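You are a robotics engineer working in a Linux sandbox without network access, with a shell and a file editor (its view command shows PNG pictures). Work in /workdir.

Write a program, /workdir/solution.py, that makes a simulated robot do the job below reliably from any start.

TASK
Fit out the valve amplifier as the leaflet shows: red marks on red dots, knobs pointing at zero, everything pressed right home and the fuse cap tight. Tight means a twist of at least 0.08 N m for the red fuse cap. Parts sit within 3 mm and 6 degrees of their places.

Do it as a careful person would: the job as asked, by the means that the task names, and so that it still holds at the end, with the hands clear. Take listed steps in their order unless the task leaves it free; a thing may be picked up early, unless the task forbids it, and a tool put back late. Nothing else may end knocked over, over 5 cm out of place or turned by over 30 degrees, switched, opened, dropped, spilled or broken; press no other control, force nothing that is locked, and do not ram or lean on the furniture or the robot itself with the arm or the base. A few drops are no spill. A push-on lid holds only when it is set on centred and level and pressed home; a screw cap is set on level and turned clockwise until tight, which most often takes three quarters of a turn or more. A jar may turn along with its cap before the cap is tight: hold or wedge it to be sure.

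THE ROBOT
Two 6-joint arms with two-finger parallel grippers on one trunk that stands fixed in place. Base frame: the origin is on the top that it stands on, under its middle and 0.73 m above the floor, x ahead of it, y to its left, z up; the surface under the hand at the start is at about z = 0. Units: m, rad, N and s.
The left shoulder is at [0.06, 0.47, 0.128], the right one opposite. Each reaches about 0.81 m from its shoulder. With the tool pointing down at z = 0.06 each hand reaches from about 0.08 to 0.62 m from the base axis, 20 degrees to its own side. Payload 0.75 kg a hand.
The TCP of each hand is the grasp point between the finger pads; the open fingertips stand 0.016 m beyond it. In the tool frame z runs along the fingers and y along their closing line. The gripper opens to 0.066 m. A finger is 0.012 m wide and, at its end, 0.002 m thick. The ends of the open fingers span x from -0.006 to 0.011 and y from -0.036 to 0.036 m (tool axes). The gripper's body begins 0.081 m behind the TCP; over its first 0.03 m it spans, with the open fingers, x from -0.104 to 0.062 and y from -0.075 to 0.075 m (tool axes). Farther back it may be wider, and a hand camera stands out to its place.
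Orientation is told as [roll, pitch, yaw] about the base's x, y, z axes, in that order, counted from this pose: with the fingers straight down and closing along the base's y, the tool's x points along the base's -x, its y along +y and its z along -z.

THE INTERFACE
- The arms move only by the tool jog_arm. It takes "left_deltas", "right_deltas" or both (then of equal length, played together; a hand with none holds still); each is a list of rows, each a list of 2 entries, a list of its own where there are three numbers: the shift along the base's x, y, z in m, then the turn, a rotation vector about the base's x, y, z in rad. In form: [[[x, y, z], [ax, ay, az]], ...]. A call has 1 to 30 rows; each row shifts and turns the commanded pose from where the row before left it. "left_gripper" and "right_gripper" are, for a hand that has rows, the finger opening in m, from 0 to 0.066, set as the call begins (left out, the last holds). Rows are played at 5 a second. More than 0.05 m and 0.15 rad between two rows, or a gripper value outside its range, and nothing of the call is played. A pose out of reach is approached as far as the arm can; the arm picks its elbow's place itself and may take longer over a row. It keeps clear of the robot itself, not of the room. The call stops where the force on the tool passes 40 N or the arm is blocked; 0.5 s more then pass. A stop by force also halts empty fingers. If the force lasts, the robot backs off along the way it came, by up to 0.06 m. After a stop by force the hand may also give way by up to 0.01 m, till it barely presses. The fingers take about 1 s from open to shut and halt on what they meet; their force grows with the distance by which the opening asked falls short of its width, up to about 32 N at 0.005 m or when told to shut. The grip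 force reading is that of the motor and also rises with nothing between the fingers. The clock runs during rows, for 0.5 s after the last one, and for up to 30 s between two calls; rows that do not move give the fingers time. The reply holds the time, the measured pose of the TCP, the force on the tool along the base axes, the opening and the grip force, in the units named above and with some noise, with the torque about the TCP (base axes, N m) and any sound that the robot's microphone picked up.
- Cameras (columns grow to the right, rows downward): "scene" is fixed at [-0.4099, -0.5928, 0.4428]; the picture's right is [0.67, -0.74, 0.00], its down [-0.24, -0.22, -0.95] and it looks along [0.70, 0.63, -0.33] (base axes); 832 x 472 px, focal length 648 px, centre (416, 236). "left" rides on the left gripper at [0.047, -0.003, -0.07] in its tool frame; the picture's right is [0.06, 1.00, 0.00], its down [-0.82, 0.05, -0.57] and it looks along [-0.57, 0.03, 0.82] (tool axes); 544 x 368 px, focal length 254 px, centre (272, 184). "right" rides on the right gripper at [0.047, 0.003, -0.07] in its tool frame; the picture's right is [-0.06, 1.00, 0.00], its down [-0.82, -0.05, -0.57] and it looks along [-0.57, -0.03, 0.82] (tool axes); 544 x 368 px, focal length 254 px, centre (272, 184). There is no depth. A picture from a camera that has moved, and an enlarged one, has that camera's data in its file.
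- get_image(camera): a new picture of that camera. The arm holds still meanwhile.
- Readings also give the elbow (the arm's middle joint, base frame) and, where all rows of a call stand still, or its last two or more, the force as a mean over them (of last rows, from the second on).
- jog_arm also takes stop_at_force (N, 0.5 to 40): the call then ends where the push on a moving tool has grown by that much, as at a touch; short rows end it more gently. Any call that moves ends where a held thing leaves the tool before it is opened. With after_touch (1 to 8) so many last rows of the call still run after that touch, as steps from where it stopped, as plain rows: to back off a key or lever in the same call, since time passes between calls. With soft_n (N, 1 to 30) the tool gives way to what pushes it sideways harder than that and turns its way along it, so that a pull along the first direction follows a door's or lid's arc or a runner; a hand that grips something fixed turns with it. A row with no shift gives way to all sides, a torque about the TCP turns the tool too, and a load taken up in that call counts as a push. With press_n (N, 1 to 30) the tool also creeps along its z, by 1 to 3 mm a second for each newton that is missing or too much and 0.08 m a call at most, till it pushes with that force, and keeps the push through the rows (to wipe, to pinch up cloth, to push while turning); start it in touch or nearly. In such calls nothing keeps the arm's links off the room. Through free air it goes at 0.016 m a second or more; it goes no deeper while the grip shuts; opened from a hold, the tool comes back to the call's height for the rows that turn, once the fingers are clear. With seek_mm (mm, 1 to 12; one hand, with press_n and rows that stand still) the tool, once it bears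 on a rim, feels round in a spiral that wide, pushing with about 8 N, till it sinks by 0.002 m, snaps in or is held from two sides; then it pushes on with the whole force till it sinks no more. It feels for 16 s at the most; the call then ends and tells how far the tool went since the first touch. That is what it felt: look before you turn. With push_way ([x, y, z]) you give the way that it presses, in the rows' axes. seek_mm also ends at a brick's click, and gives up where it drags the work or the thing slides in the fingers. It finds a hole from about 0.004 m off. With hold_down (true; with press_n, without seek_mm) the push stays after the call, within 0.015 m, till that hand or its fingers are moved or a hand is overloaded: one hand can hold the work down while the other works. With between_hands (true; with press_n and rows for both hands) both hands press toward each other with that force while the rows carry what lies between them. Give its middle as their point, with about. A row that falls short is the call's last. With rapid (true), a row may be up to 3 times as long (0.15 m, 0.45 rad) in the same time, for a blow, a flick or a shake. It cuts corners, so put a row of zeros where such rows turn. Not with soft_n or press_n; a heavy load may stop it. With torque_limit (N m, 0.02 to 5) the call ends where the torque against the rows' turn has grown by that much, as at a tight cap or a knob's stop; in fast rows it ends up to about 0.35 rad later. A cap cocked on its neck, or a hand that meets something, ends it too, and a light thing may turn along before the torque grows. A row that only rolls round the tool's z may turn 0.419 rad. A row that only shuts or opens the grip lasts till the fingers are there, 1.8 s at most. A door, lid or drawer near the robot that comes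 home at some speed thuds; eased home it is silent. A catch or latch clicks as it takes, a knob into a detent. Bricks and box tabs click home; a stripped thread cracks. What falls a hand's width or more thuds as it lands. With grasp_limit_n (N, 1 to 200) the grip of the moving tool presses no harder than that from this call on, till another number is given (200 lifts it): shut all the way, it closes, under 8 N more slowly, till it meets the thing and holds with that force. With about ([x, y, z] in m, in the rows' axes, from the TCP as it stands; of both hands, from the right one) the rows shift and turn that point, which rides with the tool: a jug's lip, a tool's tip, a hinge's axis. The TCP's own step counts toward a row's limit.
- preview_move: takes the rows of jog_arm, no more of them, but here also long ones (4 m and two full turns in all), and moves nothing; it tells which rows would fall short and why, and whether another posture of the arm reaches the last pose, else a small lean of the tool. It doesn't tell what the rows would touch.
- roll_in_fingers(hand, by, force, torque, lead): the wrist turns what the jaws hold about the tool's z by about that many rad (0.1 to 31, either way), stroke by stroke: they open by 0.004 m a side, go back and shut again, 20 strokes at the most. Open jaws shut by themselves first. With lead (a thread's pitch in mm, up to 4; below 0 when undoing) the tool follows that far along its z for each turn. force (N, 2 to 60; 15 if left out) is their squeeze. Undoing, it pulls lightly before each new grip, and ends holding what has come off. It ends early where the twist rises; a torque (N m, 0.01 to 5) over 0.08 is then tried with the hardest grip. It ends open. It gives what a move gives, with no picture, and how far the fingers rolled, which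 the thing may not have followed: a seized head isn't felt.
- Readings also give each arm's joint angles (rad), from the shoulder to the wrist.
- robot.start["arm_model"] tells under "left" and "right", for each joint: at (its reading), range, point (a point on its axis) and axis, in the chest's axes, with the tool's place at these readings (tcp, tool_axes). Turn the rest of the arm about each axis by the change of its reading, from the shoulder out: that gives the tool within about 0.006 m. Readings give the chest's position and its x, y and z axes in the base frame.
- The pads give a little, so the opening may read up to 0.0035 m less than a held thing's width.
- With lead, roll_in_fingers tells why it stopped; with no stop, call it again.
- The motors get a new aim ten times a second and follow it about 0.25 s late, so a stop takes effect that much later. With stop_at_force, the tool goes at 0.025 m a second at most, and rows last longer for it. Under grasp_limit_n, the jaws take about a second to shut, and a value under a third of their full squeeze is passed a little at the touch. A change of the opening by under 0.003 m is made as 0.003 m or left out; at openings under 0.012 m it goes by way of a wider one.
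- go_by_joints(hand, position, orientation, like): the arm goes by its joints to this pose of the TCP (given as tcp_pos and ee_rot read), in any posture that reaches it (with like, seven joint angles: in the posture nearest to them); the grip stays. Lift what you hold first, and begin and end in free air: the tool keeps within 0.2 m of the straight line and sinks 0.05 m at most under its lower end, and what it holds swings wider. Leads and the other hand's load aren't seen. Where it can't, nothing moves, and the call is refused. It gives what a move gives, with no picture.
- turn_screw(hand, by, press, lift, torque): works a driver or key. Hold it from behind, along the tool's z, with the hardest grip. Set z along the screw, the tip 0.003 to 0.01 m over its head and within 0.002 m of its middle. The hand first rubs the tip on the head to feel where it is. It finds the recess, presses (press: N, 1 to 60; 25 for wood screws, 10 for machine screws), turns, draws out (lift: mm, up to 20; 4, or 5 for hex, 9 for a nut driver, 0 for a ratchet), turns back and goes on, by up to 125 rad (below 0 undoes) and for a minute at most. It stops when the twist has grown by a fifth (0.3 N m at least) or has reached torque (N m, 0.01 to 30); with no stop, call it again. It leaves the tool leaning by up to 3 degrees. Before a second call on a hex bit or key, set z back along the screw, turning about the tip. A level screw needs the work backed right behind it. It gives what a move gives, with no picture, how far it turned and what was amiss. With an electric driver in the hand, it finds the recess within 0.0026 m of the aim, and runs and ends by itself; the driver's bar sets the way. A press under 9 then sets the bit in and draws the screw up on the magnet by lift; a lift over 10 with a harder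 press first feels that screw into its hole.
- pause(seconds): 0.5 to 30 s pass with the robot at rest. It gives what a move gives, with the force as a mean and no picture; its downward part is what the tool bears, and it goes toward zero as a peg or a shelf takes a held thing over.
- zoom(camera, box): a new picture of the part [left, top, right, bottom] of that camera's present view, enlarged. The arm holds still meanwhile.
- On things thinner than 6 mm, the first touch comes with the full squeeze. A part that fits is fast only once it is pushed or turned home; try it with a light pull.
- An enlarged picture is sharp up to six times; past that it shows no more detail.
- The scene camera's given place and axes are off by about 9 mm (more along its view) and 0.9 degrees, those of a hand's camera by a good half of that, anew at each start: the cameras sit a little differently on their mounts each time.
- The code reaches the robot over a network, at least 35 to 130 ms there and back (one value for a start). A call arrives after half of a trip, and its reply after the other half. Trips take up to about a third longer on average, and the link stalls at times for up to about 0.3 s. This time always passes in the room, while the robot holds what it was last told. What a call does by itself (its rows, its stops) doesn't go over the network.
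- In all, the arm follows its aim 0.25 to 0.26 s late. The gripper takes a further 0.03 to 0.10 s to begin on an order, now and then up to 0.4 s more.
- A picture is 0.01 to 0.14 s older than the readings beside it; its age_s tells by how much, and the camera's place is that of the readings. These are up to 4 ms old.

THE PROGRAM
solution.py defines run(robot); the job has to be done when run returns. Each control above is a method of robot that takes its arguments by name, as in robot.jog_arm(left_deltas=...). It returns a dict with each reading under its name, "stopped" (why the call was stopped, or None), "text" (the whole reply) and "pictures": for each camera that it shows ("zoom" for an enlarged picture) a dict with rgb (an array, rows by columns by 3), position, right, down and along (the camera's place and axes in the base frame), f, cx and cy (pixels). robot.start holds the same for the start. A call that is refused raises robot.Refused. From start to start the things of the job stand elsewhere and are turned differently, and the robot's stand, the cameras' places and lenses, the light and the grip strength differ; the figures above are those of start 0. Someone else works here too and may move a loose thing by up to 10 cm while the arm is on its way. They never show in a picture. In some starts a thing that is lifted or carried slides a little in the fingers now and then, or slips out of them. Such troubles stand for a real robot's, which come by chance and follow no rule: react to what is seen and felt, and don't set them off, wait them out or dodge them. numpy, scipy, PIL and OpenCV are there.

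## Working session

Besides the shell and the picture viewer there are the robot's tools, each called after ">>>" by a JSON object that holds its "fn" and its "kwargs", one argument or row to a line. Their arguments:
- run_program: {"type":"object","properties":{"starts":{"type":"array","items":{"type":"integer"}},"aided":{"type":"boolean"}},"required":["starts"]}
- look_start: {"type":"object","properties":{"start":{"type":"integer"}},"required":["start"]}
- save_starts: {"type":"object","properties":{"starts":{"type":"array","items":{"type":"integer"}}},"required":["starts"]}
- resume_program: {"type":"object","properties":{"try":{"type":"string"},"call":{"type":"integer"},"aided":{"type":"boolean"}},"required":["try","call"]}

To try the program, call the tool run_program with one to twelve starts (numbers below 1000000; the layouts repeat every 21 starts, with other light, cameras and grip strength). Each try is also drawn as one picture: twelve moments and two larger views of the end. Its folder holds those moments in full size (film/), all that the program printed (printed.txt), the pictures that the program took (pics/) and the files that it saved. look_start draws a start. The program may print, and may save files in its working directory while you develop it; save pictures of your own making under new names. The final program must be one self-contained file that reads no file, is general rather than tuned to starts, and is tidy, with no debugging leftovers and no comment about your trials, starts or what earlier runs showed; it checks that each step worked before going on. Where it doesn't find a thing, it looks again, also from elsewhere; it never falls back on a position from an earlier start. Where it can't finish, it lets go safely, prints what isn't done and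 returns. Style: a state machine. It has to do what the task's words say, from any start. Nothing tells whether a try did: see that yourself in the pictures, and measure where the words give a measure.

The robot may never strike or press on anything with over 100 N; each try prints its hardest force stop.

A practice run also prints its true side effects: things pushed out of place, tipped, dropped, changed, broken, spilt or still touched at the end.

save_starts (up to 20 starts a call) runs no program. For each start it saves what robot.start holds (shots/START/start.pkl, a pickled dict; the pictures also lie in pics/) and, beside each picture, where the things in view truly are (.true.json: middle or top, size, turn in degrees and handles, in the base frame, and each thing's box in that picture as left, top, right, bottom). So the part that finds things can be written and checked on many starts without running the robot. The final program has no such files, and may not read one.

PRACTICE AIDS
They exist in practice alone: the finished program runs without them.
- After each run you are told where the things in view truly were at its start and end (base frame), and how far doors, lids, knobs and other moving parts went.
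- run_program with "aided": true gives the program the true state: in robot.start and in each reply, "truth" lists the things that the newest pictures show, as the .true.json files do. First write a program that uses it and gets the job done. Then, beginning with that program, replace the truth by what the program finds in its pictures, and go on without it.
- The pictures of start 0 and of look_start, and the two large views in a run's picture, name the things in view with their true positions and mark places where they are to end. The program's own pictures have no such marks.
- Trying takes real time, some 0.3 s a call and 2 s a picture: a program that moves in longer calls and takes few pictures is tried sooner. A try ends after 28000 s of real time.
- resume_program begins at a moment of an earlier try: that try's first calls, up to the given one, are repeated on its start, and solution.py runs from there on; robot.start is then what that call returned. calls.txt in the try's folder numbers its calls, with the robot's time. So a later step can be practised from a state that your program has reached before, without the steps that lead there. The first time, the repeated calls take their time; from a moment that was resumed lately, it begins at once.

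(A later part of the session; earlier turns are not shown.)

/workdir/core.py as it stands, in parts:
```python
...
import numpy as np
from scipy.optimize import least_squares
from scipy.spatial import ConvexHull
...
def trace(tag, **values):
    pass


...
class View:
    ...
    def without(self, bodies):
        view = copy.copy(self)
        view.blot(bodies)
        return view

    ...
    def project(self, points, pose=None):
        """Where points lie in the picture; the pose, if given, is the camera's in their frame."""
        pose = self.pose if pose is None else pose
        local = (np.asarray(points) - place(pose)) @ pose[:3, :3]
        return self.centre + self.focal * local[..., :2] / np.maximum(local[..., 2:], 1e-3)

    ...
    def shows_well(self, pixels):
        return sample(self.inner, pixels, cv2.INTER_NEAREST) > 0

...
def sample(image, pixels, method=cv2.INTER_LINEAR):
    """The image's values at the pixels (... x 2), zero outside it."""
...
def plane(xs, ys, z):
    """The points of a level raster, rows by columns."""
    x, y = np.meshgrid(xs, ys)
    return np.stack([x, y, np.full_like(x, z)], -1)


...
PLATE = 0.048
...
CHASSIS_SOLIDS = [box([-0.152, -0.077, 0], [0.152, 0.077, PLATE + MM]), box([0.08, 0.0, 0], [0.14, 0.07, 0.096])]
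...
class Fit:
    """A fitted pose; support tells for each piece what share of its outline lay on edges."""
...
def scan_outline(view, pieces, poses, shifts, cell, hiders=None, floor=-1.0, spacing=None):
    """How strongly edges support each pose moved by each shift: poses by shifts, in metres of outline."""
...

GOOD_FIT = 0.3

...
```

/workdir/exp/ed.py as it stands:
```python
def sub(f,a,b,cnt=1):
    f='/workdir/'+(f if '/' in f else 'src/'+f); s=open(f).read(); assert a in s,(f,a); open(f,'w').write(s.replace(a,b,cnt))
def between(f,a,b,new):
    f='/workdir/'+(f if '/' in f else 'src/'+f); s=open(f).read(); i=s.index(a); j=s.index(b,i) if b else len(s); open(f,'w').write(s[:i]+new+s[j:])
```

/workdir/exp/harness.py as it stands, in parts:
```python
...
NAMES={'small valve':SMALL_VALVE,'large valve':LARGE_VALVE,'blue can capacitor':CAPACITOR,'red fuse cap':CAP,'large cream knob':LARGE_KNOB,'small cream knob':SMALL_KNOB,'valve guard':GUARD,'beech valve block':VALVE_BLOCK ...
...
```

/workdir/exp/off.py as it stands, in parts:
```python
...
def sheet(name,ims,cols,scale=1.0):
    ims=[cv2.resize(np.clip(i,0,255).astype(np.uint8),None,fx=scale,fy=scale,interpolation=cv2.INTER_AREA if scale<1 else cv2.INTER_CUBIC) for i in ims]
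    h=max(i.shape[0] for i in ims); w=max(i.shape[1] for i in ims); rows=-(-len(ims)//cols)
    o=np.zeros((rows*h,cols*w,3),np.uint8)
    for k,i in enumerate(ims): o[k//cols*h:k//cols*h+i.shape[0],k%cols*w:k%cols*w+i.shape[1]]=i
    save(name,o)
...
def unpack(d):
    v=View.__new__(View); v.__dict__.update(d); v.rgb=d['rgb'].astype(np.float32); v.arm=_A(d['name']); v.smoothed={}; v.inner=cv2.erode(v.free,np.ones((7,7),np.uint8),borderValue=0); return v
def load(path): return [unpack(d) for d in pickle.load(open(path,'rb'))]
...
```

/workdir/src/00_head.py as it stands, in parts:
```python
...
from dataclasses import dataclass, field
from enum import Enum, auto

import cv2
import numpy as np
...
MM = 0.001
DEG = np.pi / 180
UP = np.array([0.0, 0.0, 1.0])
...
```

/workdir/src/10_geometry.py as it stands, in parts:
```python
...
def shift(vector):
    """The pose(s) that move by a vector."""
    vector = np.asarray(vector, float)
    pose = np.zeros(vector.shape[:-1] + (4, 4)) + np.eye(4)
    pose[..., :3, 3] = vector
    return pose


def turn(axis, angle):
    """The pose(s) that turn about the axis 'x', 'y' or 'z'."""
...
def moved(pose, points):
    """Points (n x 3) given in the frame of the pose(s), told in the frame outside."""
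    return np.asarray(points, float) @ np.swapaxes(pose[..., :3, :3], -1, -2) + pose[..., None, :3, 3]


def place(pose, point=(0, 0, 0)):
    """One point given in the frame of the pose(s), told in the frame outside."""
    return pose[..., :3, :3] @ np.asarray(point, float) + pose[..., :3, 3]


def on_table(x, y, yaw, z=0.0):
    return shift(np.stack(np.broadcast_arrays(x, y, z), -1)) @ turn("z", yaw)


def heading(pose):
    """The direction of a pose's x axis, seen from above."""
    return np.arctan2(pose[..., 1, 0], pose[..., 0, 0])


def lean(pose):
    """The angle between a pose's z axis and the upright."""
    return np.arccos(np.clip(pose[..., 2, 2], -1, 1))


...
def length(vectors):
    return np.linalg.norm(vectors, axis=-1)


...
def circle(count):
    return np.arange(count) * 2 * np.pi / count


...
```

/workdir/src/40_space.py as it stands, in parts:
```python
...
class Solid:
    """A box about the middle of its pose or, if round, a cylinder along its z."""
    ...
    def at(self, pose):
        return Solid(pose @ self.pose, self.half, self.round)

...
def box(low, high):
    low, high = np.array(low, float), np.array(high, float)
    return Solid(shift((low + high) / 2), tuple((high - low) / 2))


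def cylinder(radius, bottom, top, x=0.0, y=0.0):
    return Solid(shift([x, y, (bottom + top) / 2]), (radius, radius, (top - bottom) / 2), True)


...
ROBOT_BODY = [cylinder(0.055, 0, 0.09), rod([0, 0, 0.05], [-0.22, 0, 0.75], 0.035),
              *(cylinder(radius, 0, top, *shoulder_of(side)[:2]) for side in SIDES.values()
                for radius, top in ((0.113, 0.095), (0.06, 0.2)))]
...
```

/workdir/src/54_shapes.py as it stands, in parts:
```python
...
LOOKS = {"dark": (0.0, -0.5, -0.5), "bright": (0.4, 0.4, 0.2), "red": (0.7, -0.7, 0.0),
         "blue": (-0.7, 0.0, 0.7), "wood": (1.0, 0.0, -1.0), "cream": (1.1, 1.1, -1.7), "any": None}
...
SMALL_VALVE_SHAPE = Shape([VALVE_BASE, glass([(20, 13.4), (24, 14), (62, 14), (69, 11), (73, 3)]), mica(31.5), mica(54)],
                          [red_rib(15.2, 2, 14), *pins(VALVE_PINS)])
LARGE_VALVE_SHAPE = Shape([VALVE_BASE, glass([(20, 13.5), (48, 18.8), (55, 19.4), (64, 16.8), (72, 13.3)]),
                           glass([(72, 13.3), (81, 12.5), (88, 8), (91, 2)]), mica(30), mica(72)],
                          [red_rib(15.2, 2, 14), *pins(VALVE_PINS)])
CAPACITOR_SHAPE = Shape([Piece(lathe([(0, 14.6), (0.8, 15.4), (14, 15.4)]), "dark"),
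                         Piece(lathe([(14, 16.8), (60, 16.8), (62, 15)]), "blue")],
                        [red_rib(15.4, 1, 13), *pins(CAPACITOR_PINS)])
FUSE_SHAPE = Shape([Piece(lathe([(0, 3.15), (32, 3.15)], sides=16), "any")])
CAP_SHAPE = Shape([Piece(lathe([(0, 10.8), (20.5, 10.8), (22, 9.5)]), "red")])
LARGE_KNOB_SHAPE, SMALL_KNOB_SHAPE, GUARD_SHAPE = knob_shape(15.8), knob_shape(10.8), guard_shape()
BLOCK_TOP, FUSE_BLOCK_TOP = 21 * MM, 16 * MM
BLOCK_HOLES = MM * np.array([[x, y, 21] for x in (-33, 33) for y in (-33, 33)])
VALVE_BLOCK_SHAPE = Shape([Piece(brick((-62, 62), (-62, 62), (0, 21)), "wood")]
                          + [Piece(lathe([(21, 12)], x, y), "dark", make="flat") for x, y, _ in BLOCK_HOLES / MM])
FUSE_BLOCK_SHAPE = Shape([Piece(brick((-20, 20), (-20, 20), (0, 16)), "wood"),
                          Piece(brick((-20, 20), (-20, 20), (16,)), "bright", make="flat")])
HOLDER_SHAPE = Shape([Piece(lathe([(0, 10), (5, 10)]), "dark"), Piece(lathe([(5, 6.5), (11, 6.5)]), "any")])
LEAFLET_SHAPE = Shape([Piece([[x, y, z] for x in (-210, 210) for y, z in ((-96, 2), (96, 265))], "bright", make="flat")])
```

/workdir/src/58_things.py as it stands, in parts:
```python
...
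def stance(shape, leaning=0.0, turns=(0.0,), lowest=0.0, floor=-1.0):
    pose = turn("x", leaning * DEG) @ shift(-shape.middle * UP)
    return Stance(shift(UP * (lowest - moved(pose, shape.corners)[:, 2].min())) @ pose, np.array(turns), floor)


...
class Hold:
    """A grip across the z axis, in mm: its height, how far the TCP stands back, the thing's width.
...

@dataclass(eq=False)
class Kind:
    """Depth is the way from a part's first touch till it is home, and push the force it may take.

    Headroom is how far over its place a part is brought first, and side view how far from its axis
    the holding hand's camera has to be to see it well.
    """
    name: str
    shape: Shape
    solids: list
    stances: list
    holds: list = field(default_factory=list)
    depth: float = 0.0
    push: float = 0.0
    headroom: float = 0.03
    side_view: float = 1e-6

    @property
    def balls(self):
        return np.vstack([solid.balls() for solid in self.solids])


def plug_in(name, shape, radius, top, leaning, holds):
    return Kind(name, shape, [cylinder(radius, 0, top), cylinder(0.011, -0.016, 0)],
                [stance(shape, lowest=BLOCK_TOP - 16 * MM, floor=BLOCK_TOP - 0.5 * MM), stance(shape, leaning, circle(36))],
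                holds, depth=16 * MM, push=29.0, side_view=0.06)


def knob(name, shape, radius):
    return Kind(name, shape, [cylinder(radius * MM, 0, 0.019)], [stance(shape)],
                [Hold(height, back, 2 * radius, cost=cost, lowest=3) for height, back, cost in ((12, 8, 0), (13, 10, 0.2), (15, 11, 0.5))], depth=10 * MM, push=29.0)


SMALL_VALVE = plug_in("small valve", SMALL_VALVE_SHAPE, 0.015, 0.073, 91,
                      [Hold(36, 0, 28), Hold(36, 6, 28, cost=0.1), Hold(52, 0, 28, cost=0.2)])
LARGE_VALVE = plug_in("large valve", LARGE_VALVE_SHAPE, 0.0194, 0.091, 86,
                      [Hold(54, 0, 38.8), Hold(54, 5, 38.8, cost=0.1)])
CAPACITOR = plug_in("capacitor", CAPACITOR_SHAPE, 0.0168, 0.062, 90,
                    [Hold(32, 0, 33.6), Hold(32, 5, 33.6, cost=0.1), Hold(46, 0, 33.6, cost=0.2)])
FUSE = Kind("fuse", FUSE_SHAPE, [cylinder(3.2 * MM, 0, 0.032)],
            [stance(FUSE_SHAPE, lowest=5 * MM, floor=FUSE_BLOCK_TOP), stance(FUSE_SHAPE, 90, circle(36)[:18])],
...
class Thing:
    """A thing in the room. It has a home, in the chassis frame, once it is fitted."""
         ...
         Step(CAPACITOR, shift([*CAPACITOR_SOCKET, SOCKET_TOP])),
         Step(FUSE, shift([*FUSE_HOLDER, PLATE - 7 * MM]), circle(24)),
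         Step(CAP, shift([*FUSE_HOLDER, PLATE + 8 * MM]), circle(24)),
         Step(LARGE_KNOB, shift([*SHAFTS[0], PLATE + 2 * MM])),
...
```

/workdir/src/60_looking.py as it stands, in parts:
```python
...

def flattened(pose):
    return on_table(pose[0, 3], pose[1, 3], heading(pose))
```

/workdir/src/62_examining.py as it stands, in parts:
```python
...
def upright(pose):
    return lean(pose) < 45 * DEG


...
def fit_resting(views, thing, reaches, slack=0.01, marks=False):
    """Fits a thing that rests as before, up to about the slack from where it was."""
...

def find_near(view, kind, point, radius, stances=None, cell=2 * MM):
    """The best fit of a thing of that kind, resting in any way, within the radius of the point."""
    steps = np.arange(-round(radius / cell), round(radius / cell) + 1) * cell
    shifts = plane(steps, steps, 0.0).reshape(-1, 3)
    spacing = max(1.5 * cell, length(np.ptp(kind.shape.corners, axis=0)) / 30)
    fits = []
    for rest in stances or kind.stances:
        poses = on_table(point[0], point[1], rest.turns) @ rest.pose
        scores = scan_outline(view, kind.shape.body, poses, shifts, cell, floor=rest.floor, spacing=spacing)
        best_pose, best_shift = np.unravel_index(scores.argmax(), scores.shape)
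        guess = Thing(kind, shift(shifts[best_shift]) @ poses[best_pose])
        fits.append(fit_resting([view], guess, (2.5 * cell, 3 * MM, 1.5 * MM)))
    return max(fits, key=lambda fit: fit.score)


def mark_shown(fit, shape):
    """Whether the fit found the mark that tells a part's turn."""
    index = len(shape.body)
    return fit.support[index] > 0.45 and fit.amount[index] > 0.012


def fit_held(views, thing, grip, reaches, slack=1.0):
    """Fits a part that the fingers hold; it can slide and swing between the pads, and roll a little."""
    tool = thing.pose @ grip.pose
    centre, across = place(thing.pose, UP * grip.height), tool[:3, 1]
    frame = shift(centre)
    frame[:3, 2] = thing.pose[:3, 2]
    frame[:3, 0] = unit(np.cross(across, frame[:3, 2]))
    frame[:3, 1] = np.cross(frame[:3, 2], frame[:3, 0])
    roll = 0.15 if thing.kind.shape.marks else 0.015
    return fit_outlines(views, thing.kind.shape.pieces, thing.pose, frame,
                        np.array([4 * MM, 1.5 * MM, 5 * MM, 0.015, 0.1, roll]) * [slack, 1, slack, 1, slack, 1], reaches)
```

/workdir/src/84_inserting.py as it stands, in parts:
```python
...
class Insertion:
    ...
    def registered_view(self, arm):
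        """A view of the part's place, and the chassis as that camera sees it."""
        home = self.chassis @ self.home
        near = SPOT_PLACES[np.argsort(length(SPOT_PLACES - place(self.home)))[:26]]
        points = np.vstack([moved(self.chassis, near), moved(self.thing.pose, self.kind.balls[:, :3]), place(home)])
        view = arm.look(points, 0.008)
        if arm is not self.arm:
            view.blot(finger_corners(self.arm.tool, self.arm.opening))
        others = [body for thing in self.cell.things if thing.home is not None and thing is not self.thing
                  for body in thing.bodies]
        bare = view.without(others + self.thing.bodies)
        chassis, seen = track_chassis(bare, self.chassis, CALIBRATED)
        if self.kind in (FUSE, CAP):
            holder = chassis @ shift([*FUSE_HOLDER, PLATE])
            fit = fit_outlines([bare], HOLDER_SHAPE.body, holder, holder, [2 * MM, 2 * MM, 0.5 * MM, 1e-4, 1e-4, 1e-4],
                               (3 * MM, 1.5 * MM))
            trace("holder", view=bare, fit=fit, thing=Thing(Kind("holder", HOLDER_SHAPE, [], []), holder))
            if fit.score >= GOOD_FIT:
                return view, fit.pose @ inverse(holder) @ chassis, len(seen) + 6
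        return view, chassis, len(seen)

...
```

```bash
cd /workdir && sed 's/  */ /g' runs/024_start24/log.txt | cut -c1-170
```

```text
clear [ 8. 13. 13. 8. 7. 6. 7. 12. 13. 7. 6. 7.]
miss [ 0.5 1. -2.2 -0. 0.2 -0. ]
closed 0.0207 [-0.06 -0.16 -0.08] ([([0.329, -0.11, 0.067], -85.0, 0)], [([0.361, 0.006, 0.048], -85.0)])
[218|301] 0 roll 0.46 M -0.07 F [-0.3 0. 5.5] [ 0.1 -0.2 -0.1] None None 
[219|302] 1 roll 0.94 M -0.12 F [-0.4 -1.3 4.7] [ 0.2 -0.4 -0.2] None None ([([0.329, -0.11, 0.067], -139.0, 0)], [([0.361, 0.006, 0.048], -85.0)])
[221|304] 2 roll 1.42 M -0.07 F [-1.7 -1.1 6.6] [ 0.2 -0.5 -0.2] None None 
[222|305] 3 roll 1.90 M -0.10 F [1.3 0.8 8. ] [-0.1 -0.7 -0.3] None None ([([0.329, -0.11, 0.066], 167.0, 0)], [([0.361, 0.006, 0.048], -85.0)])
[224|307] 4 roll 2.38 M -0.12 F [-0.7 -0.2 9.5] [-0.3 -0.7 -0.5] None None 
[225|308] 5 roll 2.86 M -0.09 F [-1.9 -0.2 8.9] [-0.7 -0.7 -0.6] None None ([([0.329, -0.11, 0.066], 112.0, 0)], [([0.361, 0.006, 0.048], -85.0)])
[227|309] 6 roll 3.35 M -0.07 F [-1.1 -1.4 8.9] [-1. -0.5 -0.7] None None 
[228|311] 7 roll 3.83 M -0.05 F [ 0. 1.2 10.8] [-1. -0.2 -0.8] None None ([([0.329, -0.11, 0.066], 57.0, 0)], [([0.361, 0.006, 0.048], -85.0)])
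[230|312] 8 roll 4.31 M -0.05 F [0.9 1.1 8.9] [-1. 0.1 -1. ] None None 
[231|314] 9 roll 4.80 M -0.08 F [-2.2 -2. 5.5] [-0.8 0.3 -1.1] None None ([([0.329, -0.11, 0.066], 2.0, 0)], [([0.361, 0.006, 0.048], -85.0)])
[233|315] 10 roll 5.27 M -0.08 F [-3.5 -2.9 6.6] [-0.4 0.4 -1.2] None None 
[234|316] 11 roll 5.75 M -0.07 F [-3.1 -2. 6.3] [-0.1 0.5 -1.5] None None ([([0.329, -0.11, 0.066], -53.0, 0)], [([0.361, 0.006, 0.048], -85.0)])
clear [ 6. 11. 11. 7. 6. 6. 6. 11. 11. 6. 5. 6.]
miss [ 0.4 0.4 0.2 0.1 -0.1 -0.2]
closed 0.0211 [ 0.02 0.02 -0.03] ([([0.329, -0.11, 0.066], -53.0, 0)], [([0.361, 0.006, 0.048], -85.0)])
[247|342] 0 roll 0.47 M -0.12 F [-1.6 -3.8 1.7] [-0. -0.1 -0.1] None None 
[248|344] 1 roll 0.95 M -0.13 F [3.5 2. 7.8] [-0.2 -0. -0.3] None None ([([0.329, -0.11, 0.065], -107.0, 0)], [([0.361, 0.006, 0.048], -85.0)])
[250|345] 2 roll 1.42 M -0.09 F [3.3 2.7 9.4] [-0.2 -0.1 -0.5] None None 
[251|346] 3 roll 1.90 M -0.10 F [2. 0.9 9.2] [-0.2 -0.1 -0.7] None None ([([0.329, -0.11, 0.065], -162.0, 0)], [([0.361, 0.006, 0.048], -85.0)])
[253|348] 4 roll 2.38 M -0.07 F [ 2.8 0.5 10.2] [-0.3 -0.2 -0.7] None None 
[254|349] 5 roll 2.87 M -0.11 F [ 2.7 2. 10.1] [-0.4 -0.2 -0.8] None None ([([0.329, -0.11, 0.065], 143.0, 0)], [([0.361, 0.006, 0.048], -85.0)])
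[256|351] 6 roll 3.35 M -0.11 F [-0.5 -1.5 4.5] [-0.5 0.1 -0.8] None None 
[257|352] 7 roll 3.83 M -0.13 F [-1.4 -2. 5.7] [-0.6 0.2 -0.9] None None ([([0.329, -0.11, 0.065], 89.0, 0)], [([0.361, 0.006, 0.048], -85.0)])
[259|353] 8 roll 4.32 M -0.09 F [-1.8 -3.9 4.5] [-0.6 0.2 -1. ] None None 
[260|355] 9 roll 4.80 M -0.07 F [-2.4 -3.7 6.4] [-0.5 0.3 -1.2] None None ([([0.329, -0.11, 0.064], 33.0, 0)], [([0.361, 0.006, 0.048], -85.0)])
[262|356] 10 roll 5.27 M -0.14 F [-0.9 -1.8 7.5] [ 0. 0. -1.4] None None 
[263|358] 11 roll 5.75 M -0.12 F [-0.6 -3.9 4. ] [ 0. 0. -1.6] None None ([([0.329, -0.11, 0.064], -22.0, 0)], [([0.361, 0.006, 0.048], -85.0)])
clear [ 5. 10. 10. 6. 5. 5. 4. 10. 10. 5. 4. 5.]
miss [-0.1 -0.7 -1. -0.1 -0.1 0.1]
closed 0.0196 [-0.09 -0.06 -0.05] ([([0.329, -0.11, 0.064], -23.0, 0)], [([0.361, 0.006, 0.048], -85.0)])
[276|383] 0 roll 0.46 M -0.13 F [1.1 0.8 4.6] [-0. -0. -0.1] None None 
[277|384] 1 roll 0.93 M -0.25 F [1.7 1.7 6.3] [ 0.1 -0.3 -0.1] None None ([([0.329, -0.11, 0.064], -78.0, 0)], [([0.361, 0.006, 0.048], -85.0)])
[279|386] 2 roll 1.42 M -0.24 F [ 1.1 -0.3 6.8] [ 2.6 -2.8 -0.1] None None 
[280|387] 3 roll 1.89 M -0.36 F [-1.6 -6.7 11.8] [ 2.9 -8.1 -0.5] None None ([([0.329, -0.11, 0.064], -86.0, 0)], [([0.361, 0.006, 0.048], -85.0)])
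[282|388] 4 roll 2.38 M -0.27 F [-11.5 -18.6 11.5] [ -2. -14.3 -2.4] None None 
[283|390] 5 roll 2.84 M 0.07 F [ 0.6 -0.1 3.6] [ -9.3 -15.6 -2.1] None stopped in row 4 (right hand): the held thing left the tool; the commanded pose is now the measured
[285|392] 6 roll 3.29 M -0.13 F [-1.6 -0.6 5.1] [-12.9 -14.2 -2.1] None None 
[286|393] 7 roll 3.75 M -0.15 F [-2.6 2.3 6.2] [-17.3 -11.3 -2.3] None None ([([0.329, -0.11, 0.064], -86.0, 0)], [([0.361, 0.006, 0.048], -85.0)])
[288|394] 8 roll 4.22 M -0.17 F [-2.8 3.3 4.8] [-19.8 -7.5 -2.5] None None 
[289|396] 9 roll 4.71 M -0.15 F [-1.5 7.1 4.9] [-20.2 -3.4 -2.6] None None ([([0.329, -0.11, 0.064], -85.0, 0)], [([0.361, 0.006, 0.048], -85.0)])
[291|397] 10 roll 5.20 M -0.10 F [-1.1 7.4 1.6] [-19. -5.9 -5.7] None None 
[292|399] 11 roll 5.69 M -0.17 F [-0.8 9.2 1.1] [-21.2 -3.5 -5.6] None None ([([0.329, -0.11, 0.064], -85.0, 0)], [([0.361, 0.006, 0.048], -85.0)])
```

```bash
cd /workdir
cat > src/64_finding.py <<'E'
# ------------------------------------------------------------------------------------------------
# Finding things anywhere on the table: spots of the right colour and size, then fits of the shape
# ------------------------------------------------------------------------------------------------

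MAP_CELL = 4 * MM
MAP_XS, MAP_YS = np.arange(-0.04, 0.66, MAP_CELL), np.arange(-0.54, 0.54, MAP_CELL)


def seen_from_above(view, height):
    """The view's log colours on a level map, less the table's, and where the map is seen."""
    pixels = view.project(plane(MAP_XS, MAP_YS, height))
    logs, shown = sample(view.logs(1.2), pixels), view.shows_well(pixels)
    table = np.median(logs[shown], axis=0) if shown.any() else 0
    return (logs - table) * shown[..., None], np.float32(shown)


def likely_spots(views, look, radius, height, count):
    """The points at that height round which a patch of that radius has the look most."""
    total, weight = 0.0, 0.5
    for view in views:
        logs, shown = seen_from_above(view, height)
        channel = logs @ np.float32(LOOKS[look])
        (inner, cover), (outer, wide_cover) = ([cv2.GaussianBlur(image, (0, 0), share * radius / MAP_CELL)
                                                for image in (channel, shown)] for share in (0.6, 1.6))
        total = total + inner - cover * outer / (wide_cover + 1e-6)
        weight = weight + cover
    response = total / weight
    peaks = (response == cv2.dilate(response, np.ones((int(radius / MAP_CELL) * 2 + 3,) * 2))) & (response > 0.05)
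    return plane(MAP_XS, MAP_YS, height)[peaks][np.argsort(-response[peaks])[:count]]


def best_views(views, thing, count):
    """The views that show most of a thing."""
    points = moved(thing.pose, thing.kind.balls[:, :3])
    shares = np.array([view.shows_well(view.project(points)).mean() for view in views])
    ranks = shares - 0.3 * np.array([length(place(view.pose) - thing.middle) for view in views])
    return [views[index] for index in np.argsort(-ranks)[:count] if shares[index] > max(0.6 * shares.max(), 0.1)]


def candidates(views, kind, blocks):
    """Fits of a kind of thing, wherever there may be one: in a block, or at a likely spot."""
    guesses = []
    for rest in kind.stances:
        if rest.floor > 0:
            guesses += [(on_table(*hole[:2], 0) @ rest.pose, rest, 4 * MM) for hole in holes_for(kind, blocks)]
        else:
            spots = likely_spots(views, *kind.spot, place(rest.pose, kind.shape.middle)[2], 5)
            guesses += [(on_table(*spot[:2], 0) @ rest.pose, rest, 0.008 + kind.size / 4) for spot in spots]
    fits = []
    for pose, rest, radius in guesses:
        near = best_views(views, Thing(kind, pose), 3)
        if near:
            fits.append(find_near(near, kind, place(pose, kind.shape.middle), radius, [rest], max(2.5 * MM, radius / 12)))
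    return fits


def find_clutter(views):
    """Boxes round what stands out from the table in all views; what is broad is taken to be tall."""
    maps = [seen_from_above(view, 0.008) for view in views]
    strange = np.min([np.where(shown > 0, np.abs(logs).max(-1), np.inf) for logs, shown in maps], 0)
    occupied, solids = np.uint8(np.isfinite(strange) & (strange > 0.5)), []
    for breadth, height in ((0.012, 0.035), (0.06, 0.15)):
        disc = cv2.getStructuringElement(cv2.MORPH_ELLIPSE, (round(breadth / MAP_CELL),) * 2)
        patches = cv2.morphologyEx(occupied, cv2.MORPH_OPEN, disc, borderValue=0)
        for contour in cv2.findContours(patches, cv2.RETR_EXTERNAL, cv2.CHAIN_APPROX_SIMPLE)[0]:
            middle, sides, angle = cv2.minAreaRect(contour)
            x, y = np.array([MAP_XS[0], MAP_YS[0]]) + MAP_CELL * np.array(middle)
            solids.append(Solid(on_table(x, y, angle * DEG), (*(MAP_CELL * (np.array(sides) + 1) / 2), height)))
    return solids
E
python3 - <<'E'
import sys; sys.path.insert(0,'exp')
from ed import *
between('62_examining.py','def find_near(','def mark_shown','''def find_near(views, kind, point, radius, stances=None, cell=2 * MM):
    """The best fit of a thing of that kind, resting in any way, within the radius of the point."""
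    steps = np.arange(-round(radius / cell), round(radius / cell) + 1) * cell
    shifts = plane(steps, steps, 0.0).reshape(-1, 3)
    fits = []
    for rest in stances or kind.stances:
        poses = on_table(point[0], point[1], rest.turns) @ rest.pose
        scores = sum(scan_outline(view, kind.shape.body, poses, shifts, cell, floor=rest.floor,
                                  spacing=max(1.5 * cell, kind.size / 30)) for view in views[:2])
        best_pose, best_shift = np.unravel_index(scores.argmax(), scores.shape)
        guess = Thing(kind, shift(shifts[best_shift]) @ poses[best_pose])
        fits.append(fit_resting(views, guess, (2.5 * cell, 3 * MM, 1.5 * MM)))
    return max(fits, key=lambda fit: fit.score)


''')
sub('80_handling.py','find_near(view,','find_near([view],')
between('58_things.py','@dataclass(eq=False)\nclass Kind','@dataclass(eq=False)\nclass Thing','''@dataclass(eq=False)
class Kind:
    """A kind of thing.

    spot: the look and the radius of the patch by which it is noticed from afar
    depth: the way from its first touch at its place till it is home
    push: the most force that it gets on that way
    headroom: how far over its place it is brought first
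    side_view: how far from its axis the holding hand's camera has to be to see it well
    swing: how far it may swing between the pads from one look to the next
    """
    name: str
    shape: Shape
    solids: list
    stances: list
    spot: tuple
    holds: list = field(default_factory=list)
    depth: float = 0.0
    push: float = 0.0
    headroom: float = 0.03
    side_view: float = 1e-6
    swing: float = 0.1

    @cached_property
    def balls(self):
        return np.vstack([solid.balls() for solid in self.solids])

    @cached_property
    def size(self):
        return length(np.ptp(self.shape.corners, axis=0))


def plug_in(name, shape, radius, top, leaning, look, holds):
    stances = [stance(shape, lowest=BLOCK_TOP - 16 * MM, floor=BLOCK_TOP - 0.5 * MM), stance(shape, leaning, circle(36))]
    return Kind(name, shape, [cylinder(radius, 0, top), cylinder(0.011, -0.016, 0)], stances, (look, 0.02), holds,
                depth=16 * MM, push=29.0, side_view=0.06)


def knob(name, shape, radius):
    holds = [Hold(height, back, 2 * radius, cost=cost, lowest=3)
             for height, back, cost in ((12, 8, 0.0), (13, 10, 0.2), (15, 11, 0.5))]
    return Kind(name, shape, [cylinder(radius * MM, 0, 0.019)], [stance(shape)], ("cream", radius * MM), holds,
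                depth=10 * MM, push=29.0, swing=0.05)


SMALL_VALVE = plug_in("small valve", SMALL_VALVE_SHAPE, 0.015, 0.073, 91, "dark",
                      [Hold(36, 0, 28), Hold(36, 6, 28, cost=0.1), Hold(52, 0, 28, cost=0.2)])
LARGE_VALVE = plug_in("large valve", LARGE_VALVE_SHAPE, 0.0194, 0.091, 86, "dark",
                      [Hold(54, 0, 38.8), Hold(54, 5, 38.8, cost=0.1)])
CAPACITOR = plug_in("capacitor", CAPACITOR_SHAPE, 0.0168, 0.062, 90, "blue",
                    [Hold(32, 0, 33.6), Hold(32, 5, 33.6, cost=0.1), Hold(46, 0, 33.6, cost=0.2)])
FUSE = Kind("fuse", FUSE_SHAPE, [cylinder(3.2 * MM, 0, 0.032)],
            [stance(FUSE_SHAPE, lowest=5 * MM, floor=FUSE_BLOCK_TOP), stance(FUSE_SHAPE, 90, circle(36)[:18])],
            ("bright", 0.005), [Hold(27, 11, 6.3)], depth=22 * MM, push=5.0, side_view=0.08)
CAP = Kind("fuse cap", CAP_SHAPE, [cylinder(0.011, 0, 0.022)], [stance(CAP_SHAPE)], ("red", 0.011),
           [Hold(14, 6, 21.6)], depth=9 * MM, push=5.0, swing=0.02)
LARGE_KNOB, SMALL_KNOB = knob("large knob", LARGE_KNOB_SHAPE, 15.8), knob("small knob", SMALL_KNOB_SHAPE, 10.8)
GUARD = Kind("guard", GUARD_SHAPE, [box([-0.081, -0.032, -0.011], [0.081, 0.032, 0.1065]),
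                                    box([-0.024, -0.006, 0.1065], [0.024, 0.006, 0.132])],
             [stance(GUARD_SHAPE, 0, circle(48)[:24]), stance(GUARD_SHAPE, 90, circle(48))], ("dark", 0.05),
             [Hold(125, 4, 12, circle(2)), Hold(125, 5, 48, circle(2) + np.pi / 2, cost=0.5)],
             depth=11 * MM, push=31.0, headroom=0.1)
VALVE_BLOCK = Kind("valve block", VALVE_BLOCK_SHAPE, [box([-0.062, -0.062, 0], [0.062, 0.062, BLOCK_TOP])],
                   [stance(VALVE_BLOCK_SHAPE, 0, circle(48)[:12])], ("wood", 0.06))
FUSE_BLOCK = Kind("fuse block", FUSE_BLOCK_SHAPE, [box([-0.02, -0.02, 0], [0.02, 0.02, FUSE_BLOCK_TOP])],
                  [stance(FUSE_BLOCK_SHAPE, 0, circle(32)[:8])], ("wood", 0.02))
LEAFLET = Kind("leaflet", LEAFLET_SHAPE,
               [box([-0.215, -0.1, -0.01], [0.215, 0.1, 0.012]),
                box([-0.215, 0, -0.2], [0.215, 0.332, 0.005]).at(shift([0, -0.096, 0]) @ turn("x", 54 * DEG))],
               [stance(LEAFLET_SHAPE, 0, DEG * np.arange(-110, -69, 2.0), 2 * MM)], ("bright", 0.1))
CAMERA_ON_TOOL = np.array([0.047, 0.0, -0.07])
FINGERTIP = MM * np.array([[-4, 0, 16], [9, 0, 16]])
PLUG_INS = SMALL_VALVE, LARGE_VALVE, CAPACITOR


def holes_for(kind, things):
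    """The mouths of the blocks' holes in which a kind of part can stand."""
    block, holes = (FUSE_BLOCK, [UP * FUSE_BLOCK_TOP]) if kind is FUSE else (VALVE_BLOCK, BLOCK_HOLES)
    return [hole for thing in things if thing.kind is block for hole in moved(flattened(thing.pose), holes)]


''')
sub('00_head.py','from enum import Enum, auto\n','from enum import Enum, auto\nfrom functools import cached_property\n')
sub('58_things.py','PLATE - 7 * MM]','PLATE - 11 * MM]'); sub('58_things.py','PLATE + 8 * MM]','PLATE + 5 * MM]')
sub('62_examining.py','0.015, 0.1, roll]','0.015, thing.kind.swing, roll]')
sub('84_inserting.py','Kind("holder", HOLDER_SHAPE, [], [])','Kind("holder", HOLDER_SHAPE, [], [], ())')
sub('60_looking.py','''

def flattened(pose):
    return on_table(pose[0, 3], pose[1, 3], heading(pose))
''','')
sub('10_geometry.py','def lean(pose):','''def flattened(pose):
    return on_table(pose[0, 3], pose[1, 3], heading(pose))


def lean(pose):''')
sub('54_shapes.py','''    @property
    def corners(self):''','''    @cached_property
    def corners(self):''')
sub('54_shapes.py','''    @property
    def middle(self):''','''    @cached_property
    def middle(self):''')
sub('40_space.py','''    def balls(self):''','''    @property
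    def corners(self):
        return self.balls()[:, :3]

    def balls(self):''')
E
python3 build.py
cat > exp/t13.py <<'E'
from off import *
from harness import NAMES
def surveys():
    for r in ('016_start21','016_start24'):
        S=pickle.load(open('/workdir/runs/%s/state.pkl'%r,'rb')); yield r,[unpack(d) for d in S['views']],S['chassis'],S['truth']
for r,V,ch,truth in surveys():
    V=[v.without([s.corners for s in [*ROBOT_BODY,*(s.at(ch) for s in CHASSIS_SOLIDS)]]) for v in V]
    things=[]
    for kind in (LEAFLET,VALVE_BLOCK,GUARD,FUSE_BLOCK,CAPACITOR,CAP,LARGE_KNOB,SMALL_KNOB,LARGE_VALVE,SMALL_VALVE,FUSE):
        t0=time.time(); F=sorted(candidates(V,kind,things),key=lambda f:-f.score)
        tr=[np.array(t['centre']) for t in truth if NAMES.get(t['name']) is kind] or [np.array([9,9,9])]
        print(kind.name,'%.1fs'%(time.time()-t0),' '.join('%.2f(%.0f%s)'%(f.score,min(length(Thing(kind,f.pose).middle-c) for c in tr)*1000,'u' if upright(f.pose) else 'l') for f in F))
        if F and kind in (LEAFLET,VALVE_BLOCK,GUARD,FUSE_BLOCK):
            things.append(Thing(kind,F[0].pose))
            if kind in (LEAFLET,GUARD): V=[v.without([s.corners for s in things[-1].solids]) for v in V]
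E
cd exp && python3 t13.py
```

```text
2051 lines
leaflet 0.8s 0.80(12u) 0.75(547u) 0.13(508u) 0.06(440u) 0.04(647u)
valve block 0.5s 0.46(10u) 0.07(512u)
guard 16.0s 0.64(8l) 0.19(286l) 0.16(250u) 0.13(435u) 0.12(775u) 0.12(43u) 0.09(534l) 0.07(556l) 0.06(596l) 0.05(526u)
fuse block 0.4s 0.72(8u) 0.37(425u) 0.34(510u) 0.33(529u) 0.13(103u)
capacitor 0.9s 0.61(12l) 0.21(141u) 0.15(263l) 0.14(198u) 0.14(148l) 0.08(128u) 0.08(191u)
fuse cap 0.1s 0.71(9u) 0.13(634u) 0.10(692u) 0.09(563u) 0.09(248u)
large knob 0.1s 0.23(328u) 0.22(408u) 0.22(241u) 0.18(723u) 0.14(492u)
small knob 0.1s 0.32(343u) 0.31(423u) 0.23(323u) 0.23(246u) 0.20(664u)
large valve 2.0s 0.51(9u) 0.43(195l) 0.33(763l) 0.31(170l) 0.26(707l) 0.18(571l) 0.18(71u) 0.13(76u) 0.12(107u)
small valve 1.8s 0.55(8l) 0.45(10l) 0.41(156u) 0.31(773l) 0.27(799l) 0.19(584l) 0.17(99u) 0.15(90u) 0.13(123u)
fuse 0.2s 0.63(8u) 0.57(217l) 0.55(285l) 0.53(268l) 0.45(430l) 0.39(330l)
leaflet 0.4s 0.87(5u) 0.82(457u) 0.11(650u) 0.02(510u)
valve block 0.5s 0.63(5u) 0.07(464u)
guard 14.8s 0.55(3l) 0.19(42u) 0.12(780u) 0.10(162l) 0.09(579u) 0.07(432l) 0.07(470u) 0.07(240u) 0.07(569l) 0.06(558l)
fuse block 0.4s 0.65(3u) 0.45(367u) 0.43(450u) 0.39(474u) 0.10(153u)
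capacitor 1.3s 0.77(5l) 0.27(114u) 0.16(112l) 0.15(168u) 0.15(237l) 0.10(93u) 0.10(157u) 0.09(132l)
fuse cap 0.1s 0.56(3u) 0.17(403u) 0.12(548u) 0.10(254u)
large knob 0.1s 0.26(263u) 0.26(323u) 0.24(396u) 0.22(259u) 0.12(398u)
small knob 0.1s 0.33(249u) 0.29(312u) 0.29(543u) 0.27(337u) 0.26(151u)
large valve 2.0s 0.63(5u) 0.50(153l) 0.49(177l) 0.36(118l) 0.30(769l) 0.27(569l) 0.21(59u) 0.14(65u) 0.12(91u)
small valve 1.9s 0.67(5l) 0.64(6l) 0.60(158u) 0.39(266l) 0.27(649l) 0.24(447l) 0.21(118u) 0.17(184u) 0.15(121u)
fuse 0.1s 0.63(4u) 0.54(518l) 0.47(351l) 0.46(318l) 0.45(306l) 0.41(511l)
```

```bash
cd /workdir && cat build.py && python3 - <<'E'
import sys; sys.path.insert(0,'exp')
from ed import *
sub('00_head.py','import least_squares','import least_squares, linear_sum_assignment')
between('64_finding.py','def candidates(','def find_clutter','''def candidates(views, bare_views, kind, things):
    """Yields fits of a kind of thing wherever there may be one: in a block, or at a likely spot."""
    guesses = []
    for rest in kind.stances:
        if rest.floor > 0:
            guesses += [(0, hole, rest, 4 * MM, views) for hole in holes_for(kind, things)]
        else:
            spots = likely_spots(bare_views, *kind.spot, place(rest.pose, kind.shape.middle)[2], 4 if kind.size > 0.15 else 9)
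            guesses += [(rank, spot, rest, 0.008 + kind.size / 4, bare_views) for rank, spot in enumerate(spots)]
    for _, point, rest, radius, usable in sorted(guesses, key=lambda guess: guess[0]):
        near = best_views(usable, Thing(kind, on_table(*point[:2], 0) @ rest.pose), 3)
        if near:
            yield find_near(near, kind, point, radius, [rest], max(2.5 * MM, radius / 12))


def identify(views, bare_views, kinds, things):
    """Finds one thing for each of some kinds that may look alike, each at a place of its own."""
    places, options = [], {}
    for kind in dict.fromkeys(kinds):
        for fit in candidates(views, bare_views, kind, things):
            middle = Thing(kind, fit.pose).middle
            index = next((i for i, other in enumerate(places) if length(other - middle) < kind.size / 3), len(places))
            places += [middle] * (index == len(places))
            options[kind, index] = max(options.get((kind, index), fit), fit, key=lambda option: option.score)
            if len(kinds) == 1 and fit.score > PLAIN_FIT:
                break
    fits = [[options.get((kind, index), Fit(None)) for index in range(len(places))] for kind in kinds]
    scores = np.reshape([[fit.score for fit in row] for row in fits], (len(kinds), len(places)))
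    trace("identify", kinds=kinds, scores=scores, places=places)
    return [Thing(kinds[row], fits[row][column].pose) for row, column in zip(*linear_sum_assignment(scores, True))
            if scores[row, column] > FAIR_FIT]


''')
sub('62_examining.py','GOOD_FIT = 0.3','GOOD_FIT, FAIR_FIT, PLAIN_FIT = 0.3, 0.35, 0.5')
sub('64_finding.py','''def seen_from_above''','''# What there is to find, look-alikes together; a second board like the leaflet's may stand by.
INVENTORY = [(LEAFLET, LEAFLET), (GUARD,), (VALVE_BLOCK,), (FUSE_BLOCK,), (CAPACITOR,), (CAP,),
             (LARGE_KNOB, SMALL_KNOB), (SMALL_VALVE, SMALL_VALVE, LARGE_VALVE), (FUSE,)]


def seen_from_above''')
sub('64_finding.py','MAP_CELL)\n\n\n# What','MAP_CELL)\n# What')
open('src/64_finding.py','a').write('''

def take_stock(views, known):
    """The things that the views show beside the known ones, and boxes round whatever else is there."""
    things, bare_views = list(known), views
    for group in INVENTORY:
        kinds = list(group)
        for thing in known:
            if thing.kind in kinds:
                kinds.remove(thing.kind)
        found = identify(views, bare_views, kinds, things) if kinds else []
        bare_views = [view.without([solid.corners for thing in found for solid in thing.solids]) for view in bare_views]
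        things += found
    return things, find_clutter(bare_views)
''')
sub('58_things.py','("cream", radius * MM)','("bright", radius * MM)')
E
python3 build.py
cat > exp/t13.py <<'E'
from off import *
from harness import NAMES
import core
def tr(tag,**k): print('  ',[q.name for q in k['kinds']],np.sort(k['scores'],1)[:,::-1][:,:4].round(2).tolist())
core.trace=tr
def surveys():
    for r in ('016_start21','016_start24'):
        S=pickle.load(open('/workdir/runs/%s/state.pkl'%r,'rb')); yield r,[unpack(d) for d in S['views']],S['chassis'],S['truth']
ims=[]
for r,V,ch,truth in surveys():
    V=[v.without([s.corners for s in [*ROBOT_BODY,*(s.at(ch) for s in CHASSIS_SOLIDS)]]) for v in V]
    t0=time.time(); things,cl=take_stock(V,[]); print(time.time()-t0)
    for th in things:
        T=[np.array(t['centre']) for t in truth if NAMES.get(t['name']) is th.kind] or [np.array([9,9,9])]
        print(th.kind.name,(min((th.middle-c for c in T),key=length)*1000).round(),end='; ')
    M=[seen_from_above(v,0.008) for v in V]; im=np.exp(sum(m[0] for m in M)/(sum(m[1] for m in M)[...,None]+1e-6))*100
    im=cv2.resize(np.clip(im,0,255).astype(np.uint8),None,fx=2.5,fy=2.5)
    for s,col in [(s,(255,0,0) if s.half[2]>0.1 else (255,255,0)) for s in cl]+[(s,(0,255,0)) for t in things for s in t.solids[:1]]:
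        p=((s.corners[:,:2]-[MAP_XS[0],MAP_YS[0]])/MAP_CELL+0.5)*2.5; cv2.polylines(im,[cv2.convexHull(p.astype(np.int32))],True,col,1)
    ims.append(im)
sheet('a.png',ims,4)
E
cd exp && python3 t13.py
```

```text
import glob,sys
src='\n\n'.join(open(f).read() for f in sorted(glob.glob('/workdir/src/*.py')))
open('/workdir/core.py','w').write(src)
if len(sys.argv)>1: open('/workdir/solution.py','w').write(src)
print(len(src.splitlines()),'lines')
2084 lines
   ['leaflet', 'leaflet'] [[0.8, 0.75, 0.13, 0.04], [0.8, 0.75, 0.13, 0.04]]
   ['guard'] [[0.64, 0.19]]
   ['valve block'] [[0.46, 0.08]]
   ['fuse block'] [[0.72, 0.13]]
   ['capacitor'] [[0.61, 0.21, 0.14, 0.08]]
   ['fuse cap'] [[0.71]]
   ['large knob', 'small knob'] [[0.46, 0.24, 0.23, 0.2], [0.43, 0.27, 0.24, 0.24]]
   ['small valve', 'small valve', 'large valve'] [[0.55, 0.45, 0.41, 0.33], [0.55, 0.45, 0.41, 0.33], [0.51, 0.43, 0.33, 0.31]]
   ['fuse'] [[0.63]]
12.167793273925781
leaflet [-11.   6.   2.]; leaflet [197. 510.   0.]; guard [-7.  4. -1.]; valve block [-10.   3.  -0.]; fuse block [-7.  4.  2.]; capacitor [-11.   4.   1.]; fuse cap [-9.  2. -2.]; large knob [-8.  3.  0.]; small knob [-8.  3.  1.]; small valve [-7.  2. -1.]; small valve [-9.  5.  0.]; large valve [-8.  3.  1.]; fuse [-7.  4. -0.];    ['leaflet', 'leaflet'] [[0.87, 0.82, 0.11, 0.02], [0.87, 0.82, 0.11, 0.02]]
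   ['guard'] [[0.55, 0.12]]
   ['valve block'] [[0.63]]
   ['fuse block'] [[0.65, 0.1]]
   ['capacitor'] [[0.77, 0.27, 0.15, 0.1]]
   ['fuse cap'] [[0.56]]
   ['large knob', 'small knob'] [[0.58, 0.28, 0.26, 0.23], [0.55, 0.26, 0.26, 0.24]]
   ['small valve', 'small valve', 'large valve'] [[0.67, 0.64, 0.6, 0.47], [0.67, 0.64, 0.6, 0.47], [0.63, 0.5, 0.49, 0.44]]
   ['fuse'] [[0.63]]
9.416349649429321
leaflet [ 3. -3.  2.]; leaflet [216. 403.   1.]; guard [ 1. -3. -2.]; valve block [ 3. -3.  0.]; fuse block [ 2. -2. -0.]; capacitor [ 3. -4. -0.]; fuse cap [ 1. -3. -1.]; large knob [ 4. -3.  1.]; small knob [ 2. -3.  1.]; small valve [ 4. -4.  3.]; small valve [ 3. -4.  1.]; large valve [ 3. -4.  1.]; fuse [ 2. -3. -2.]; 
```

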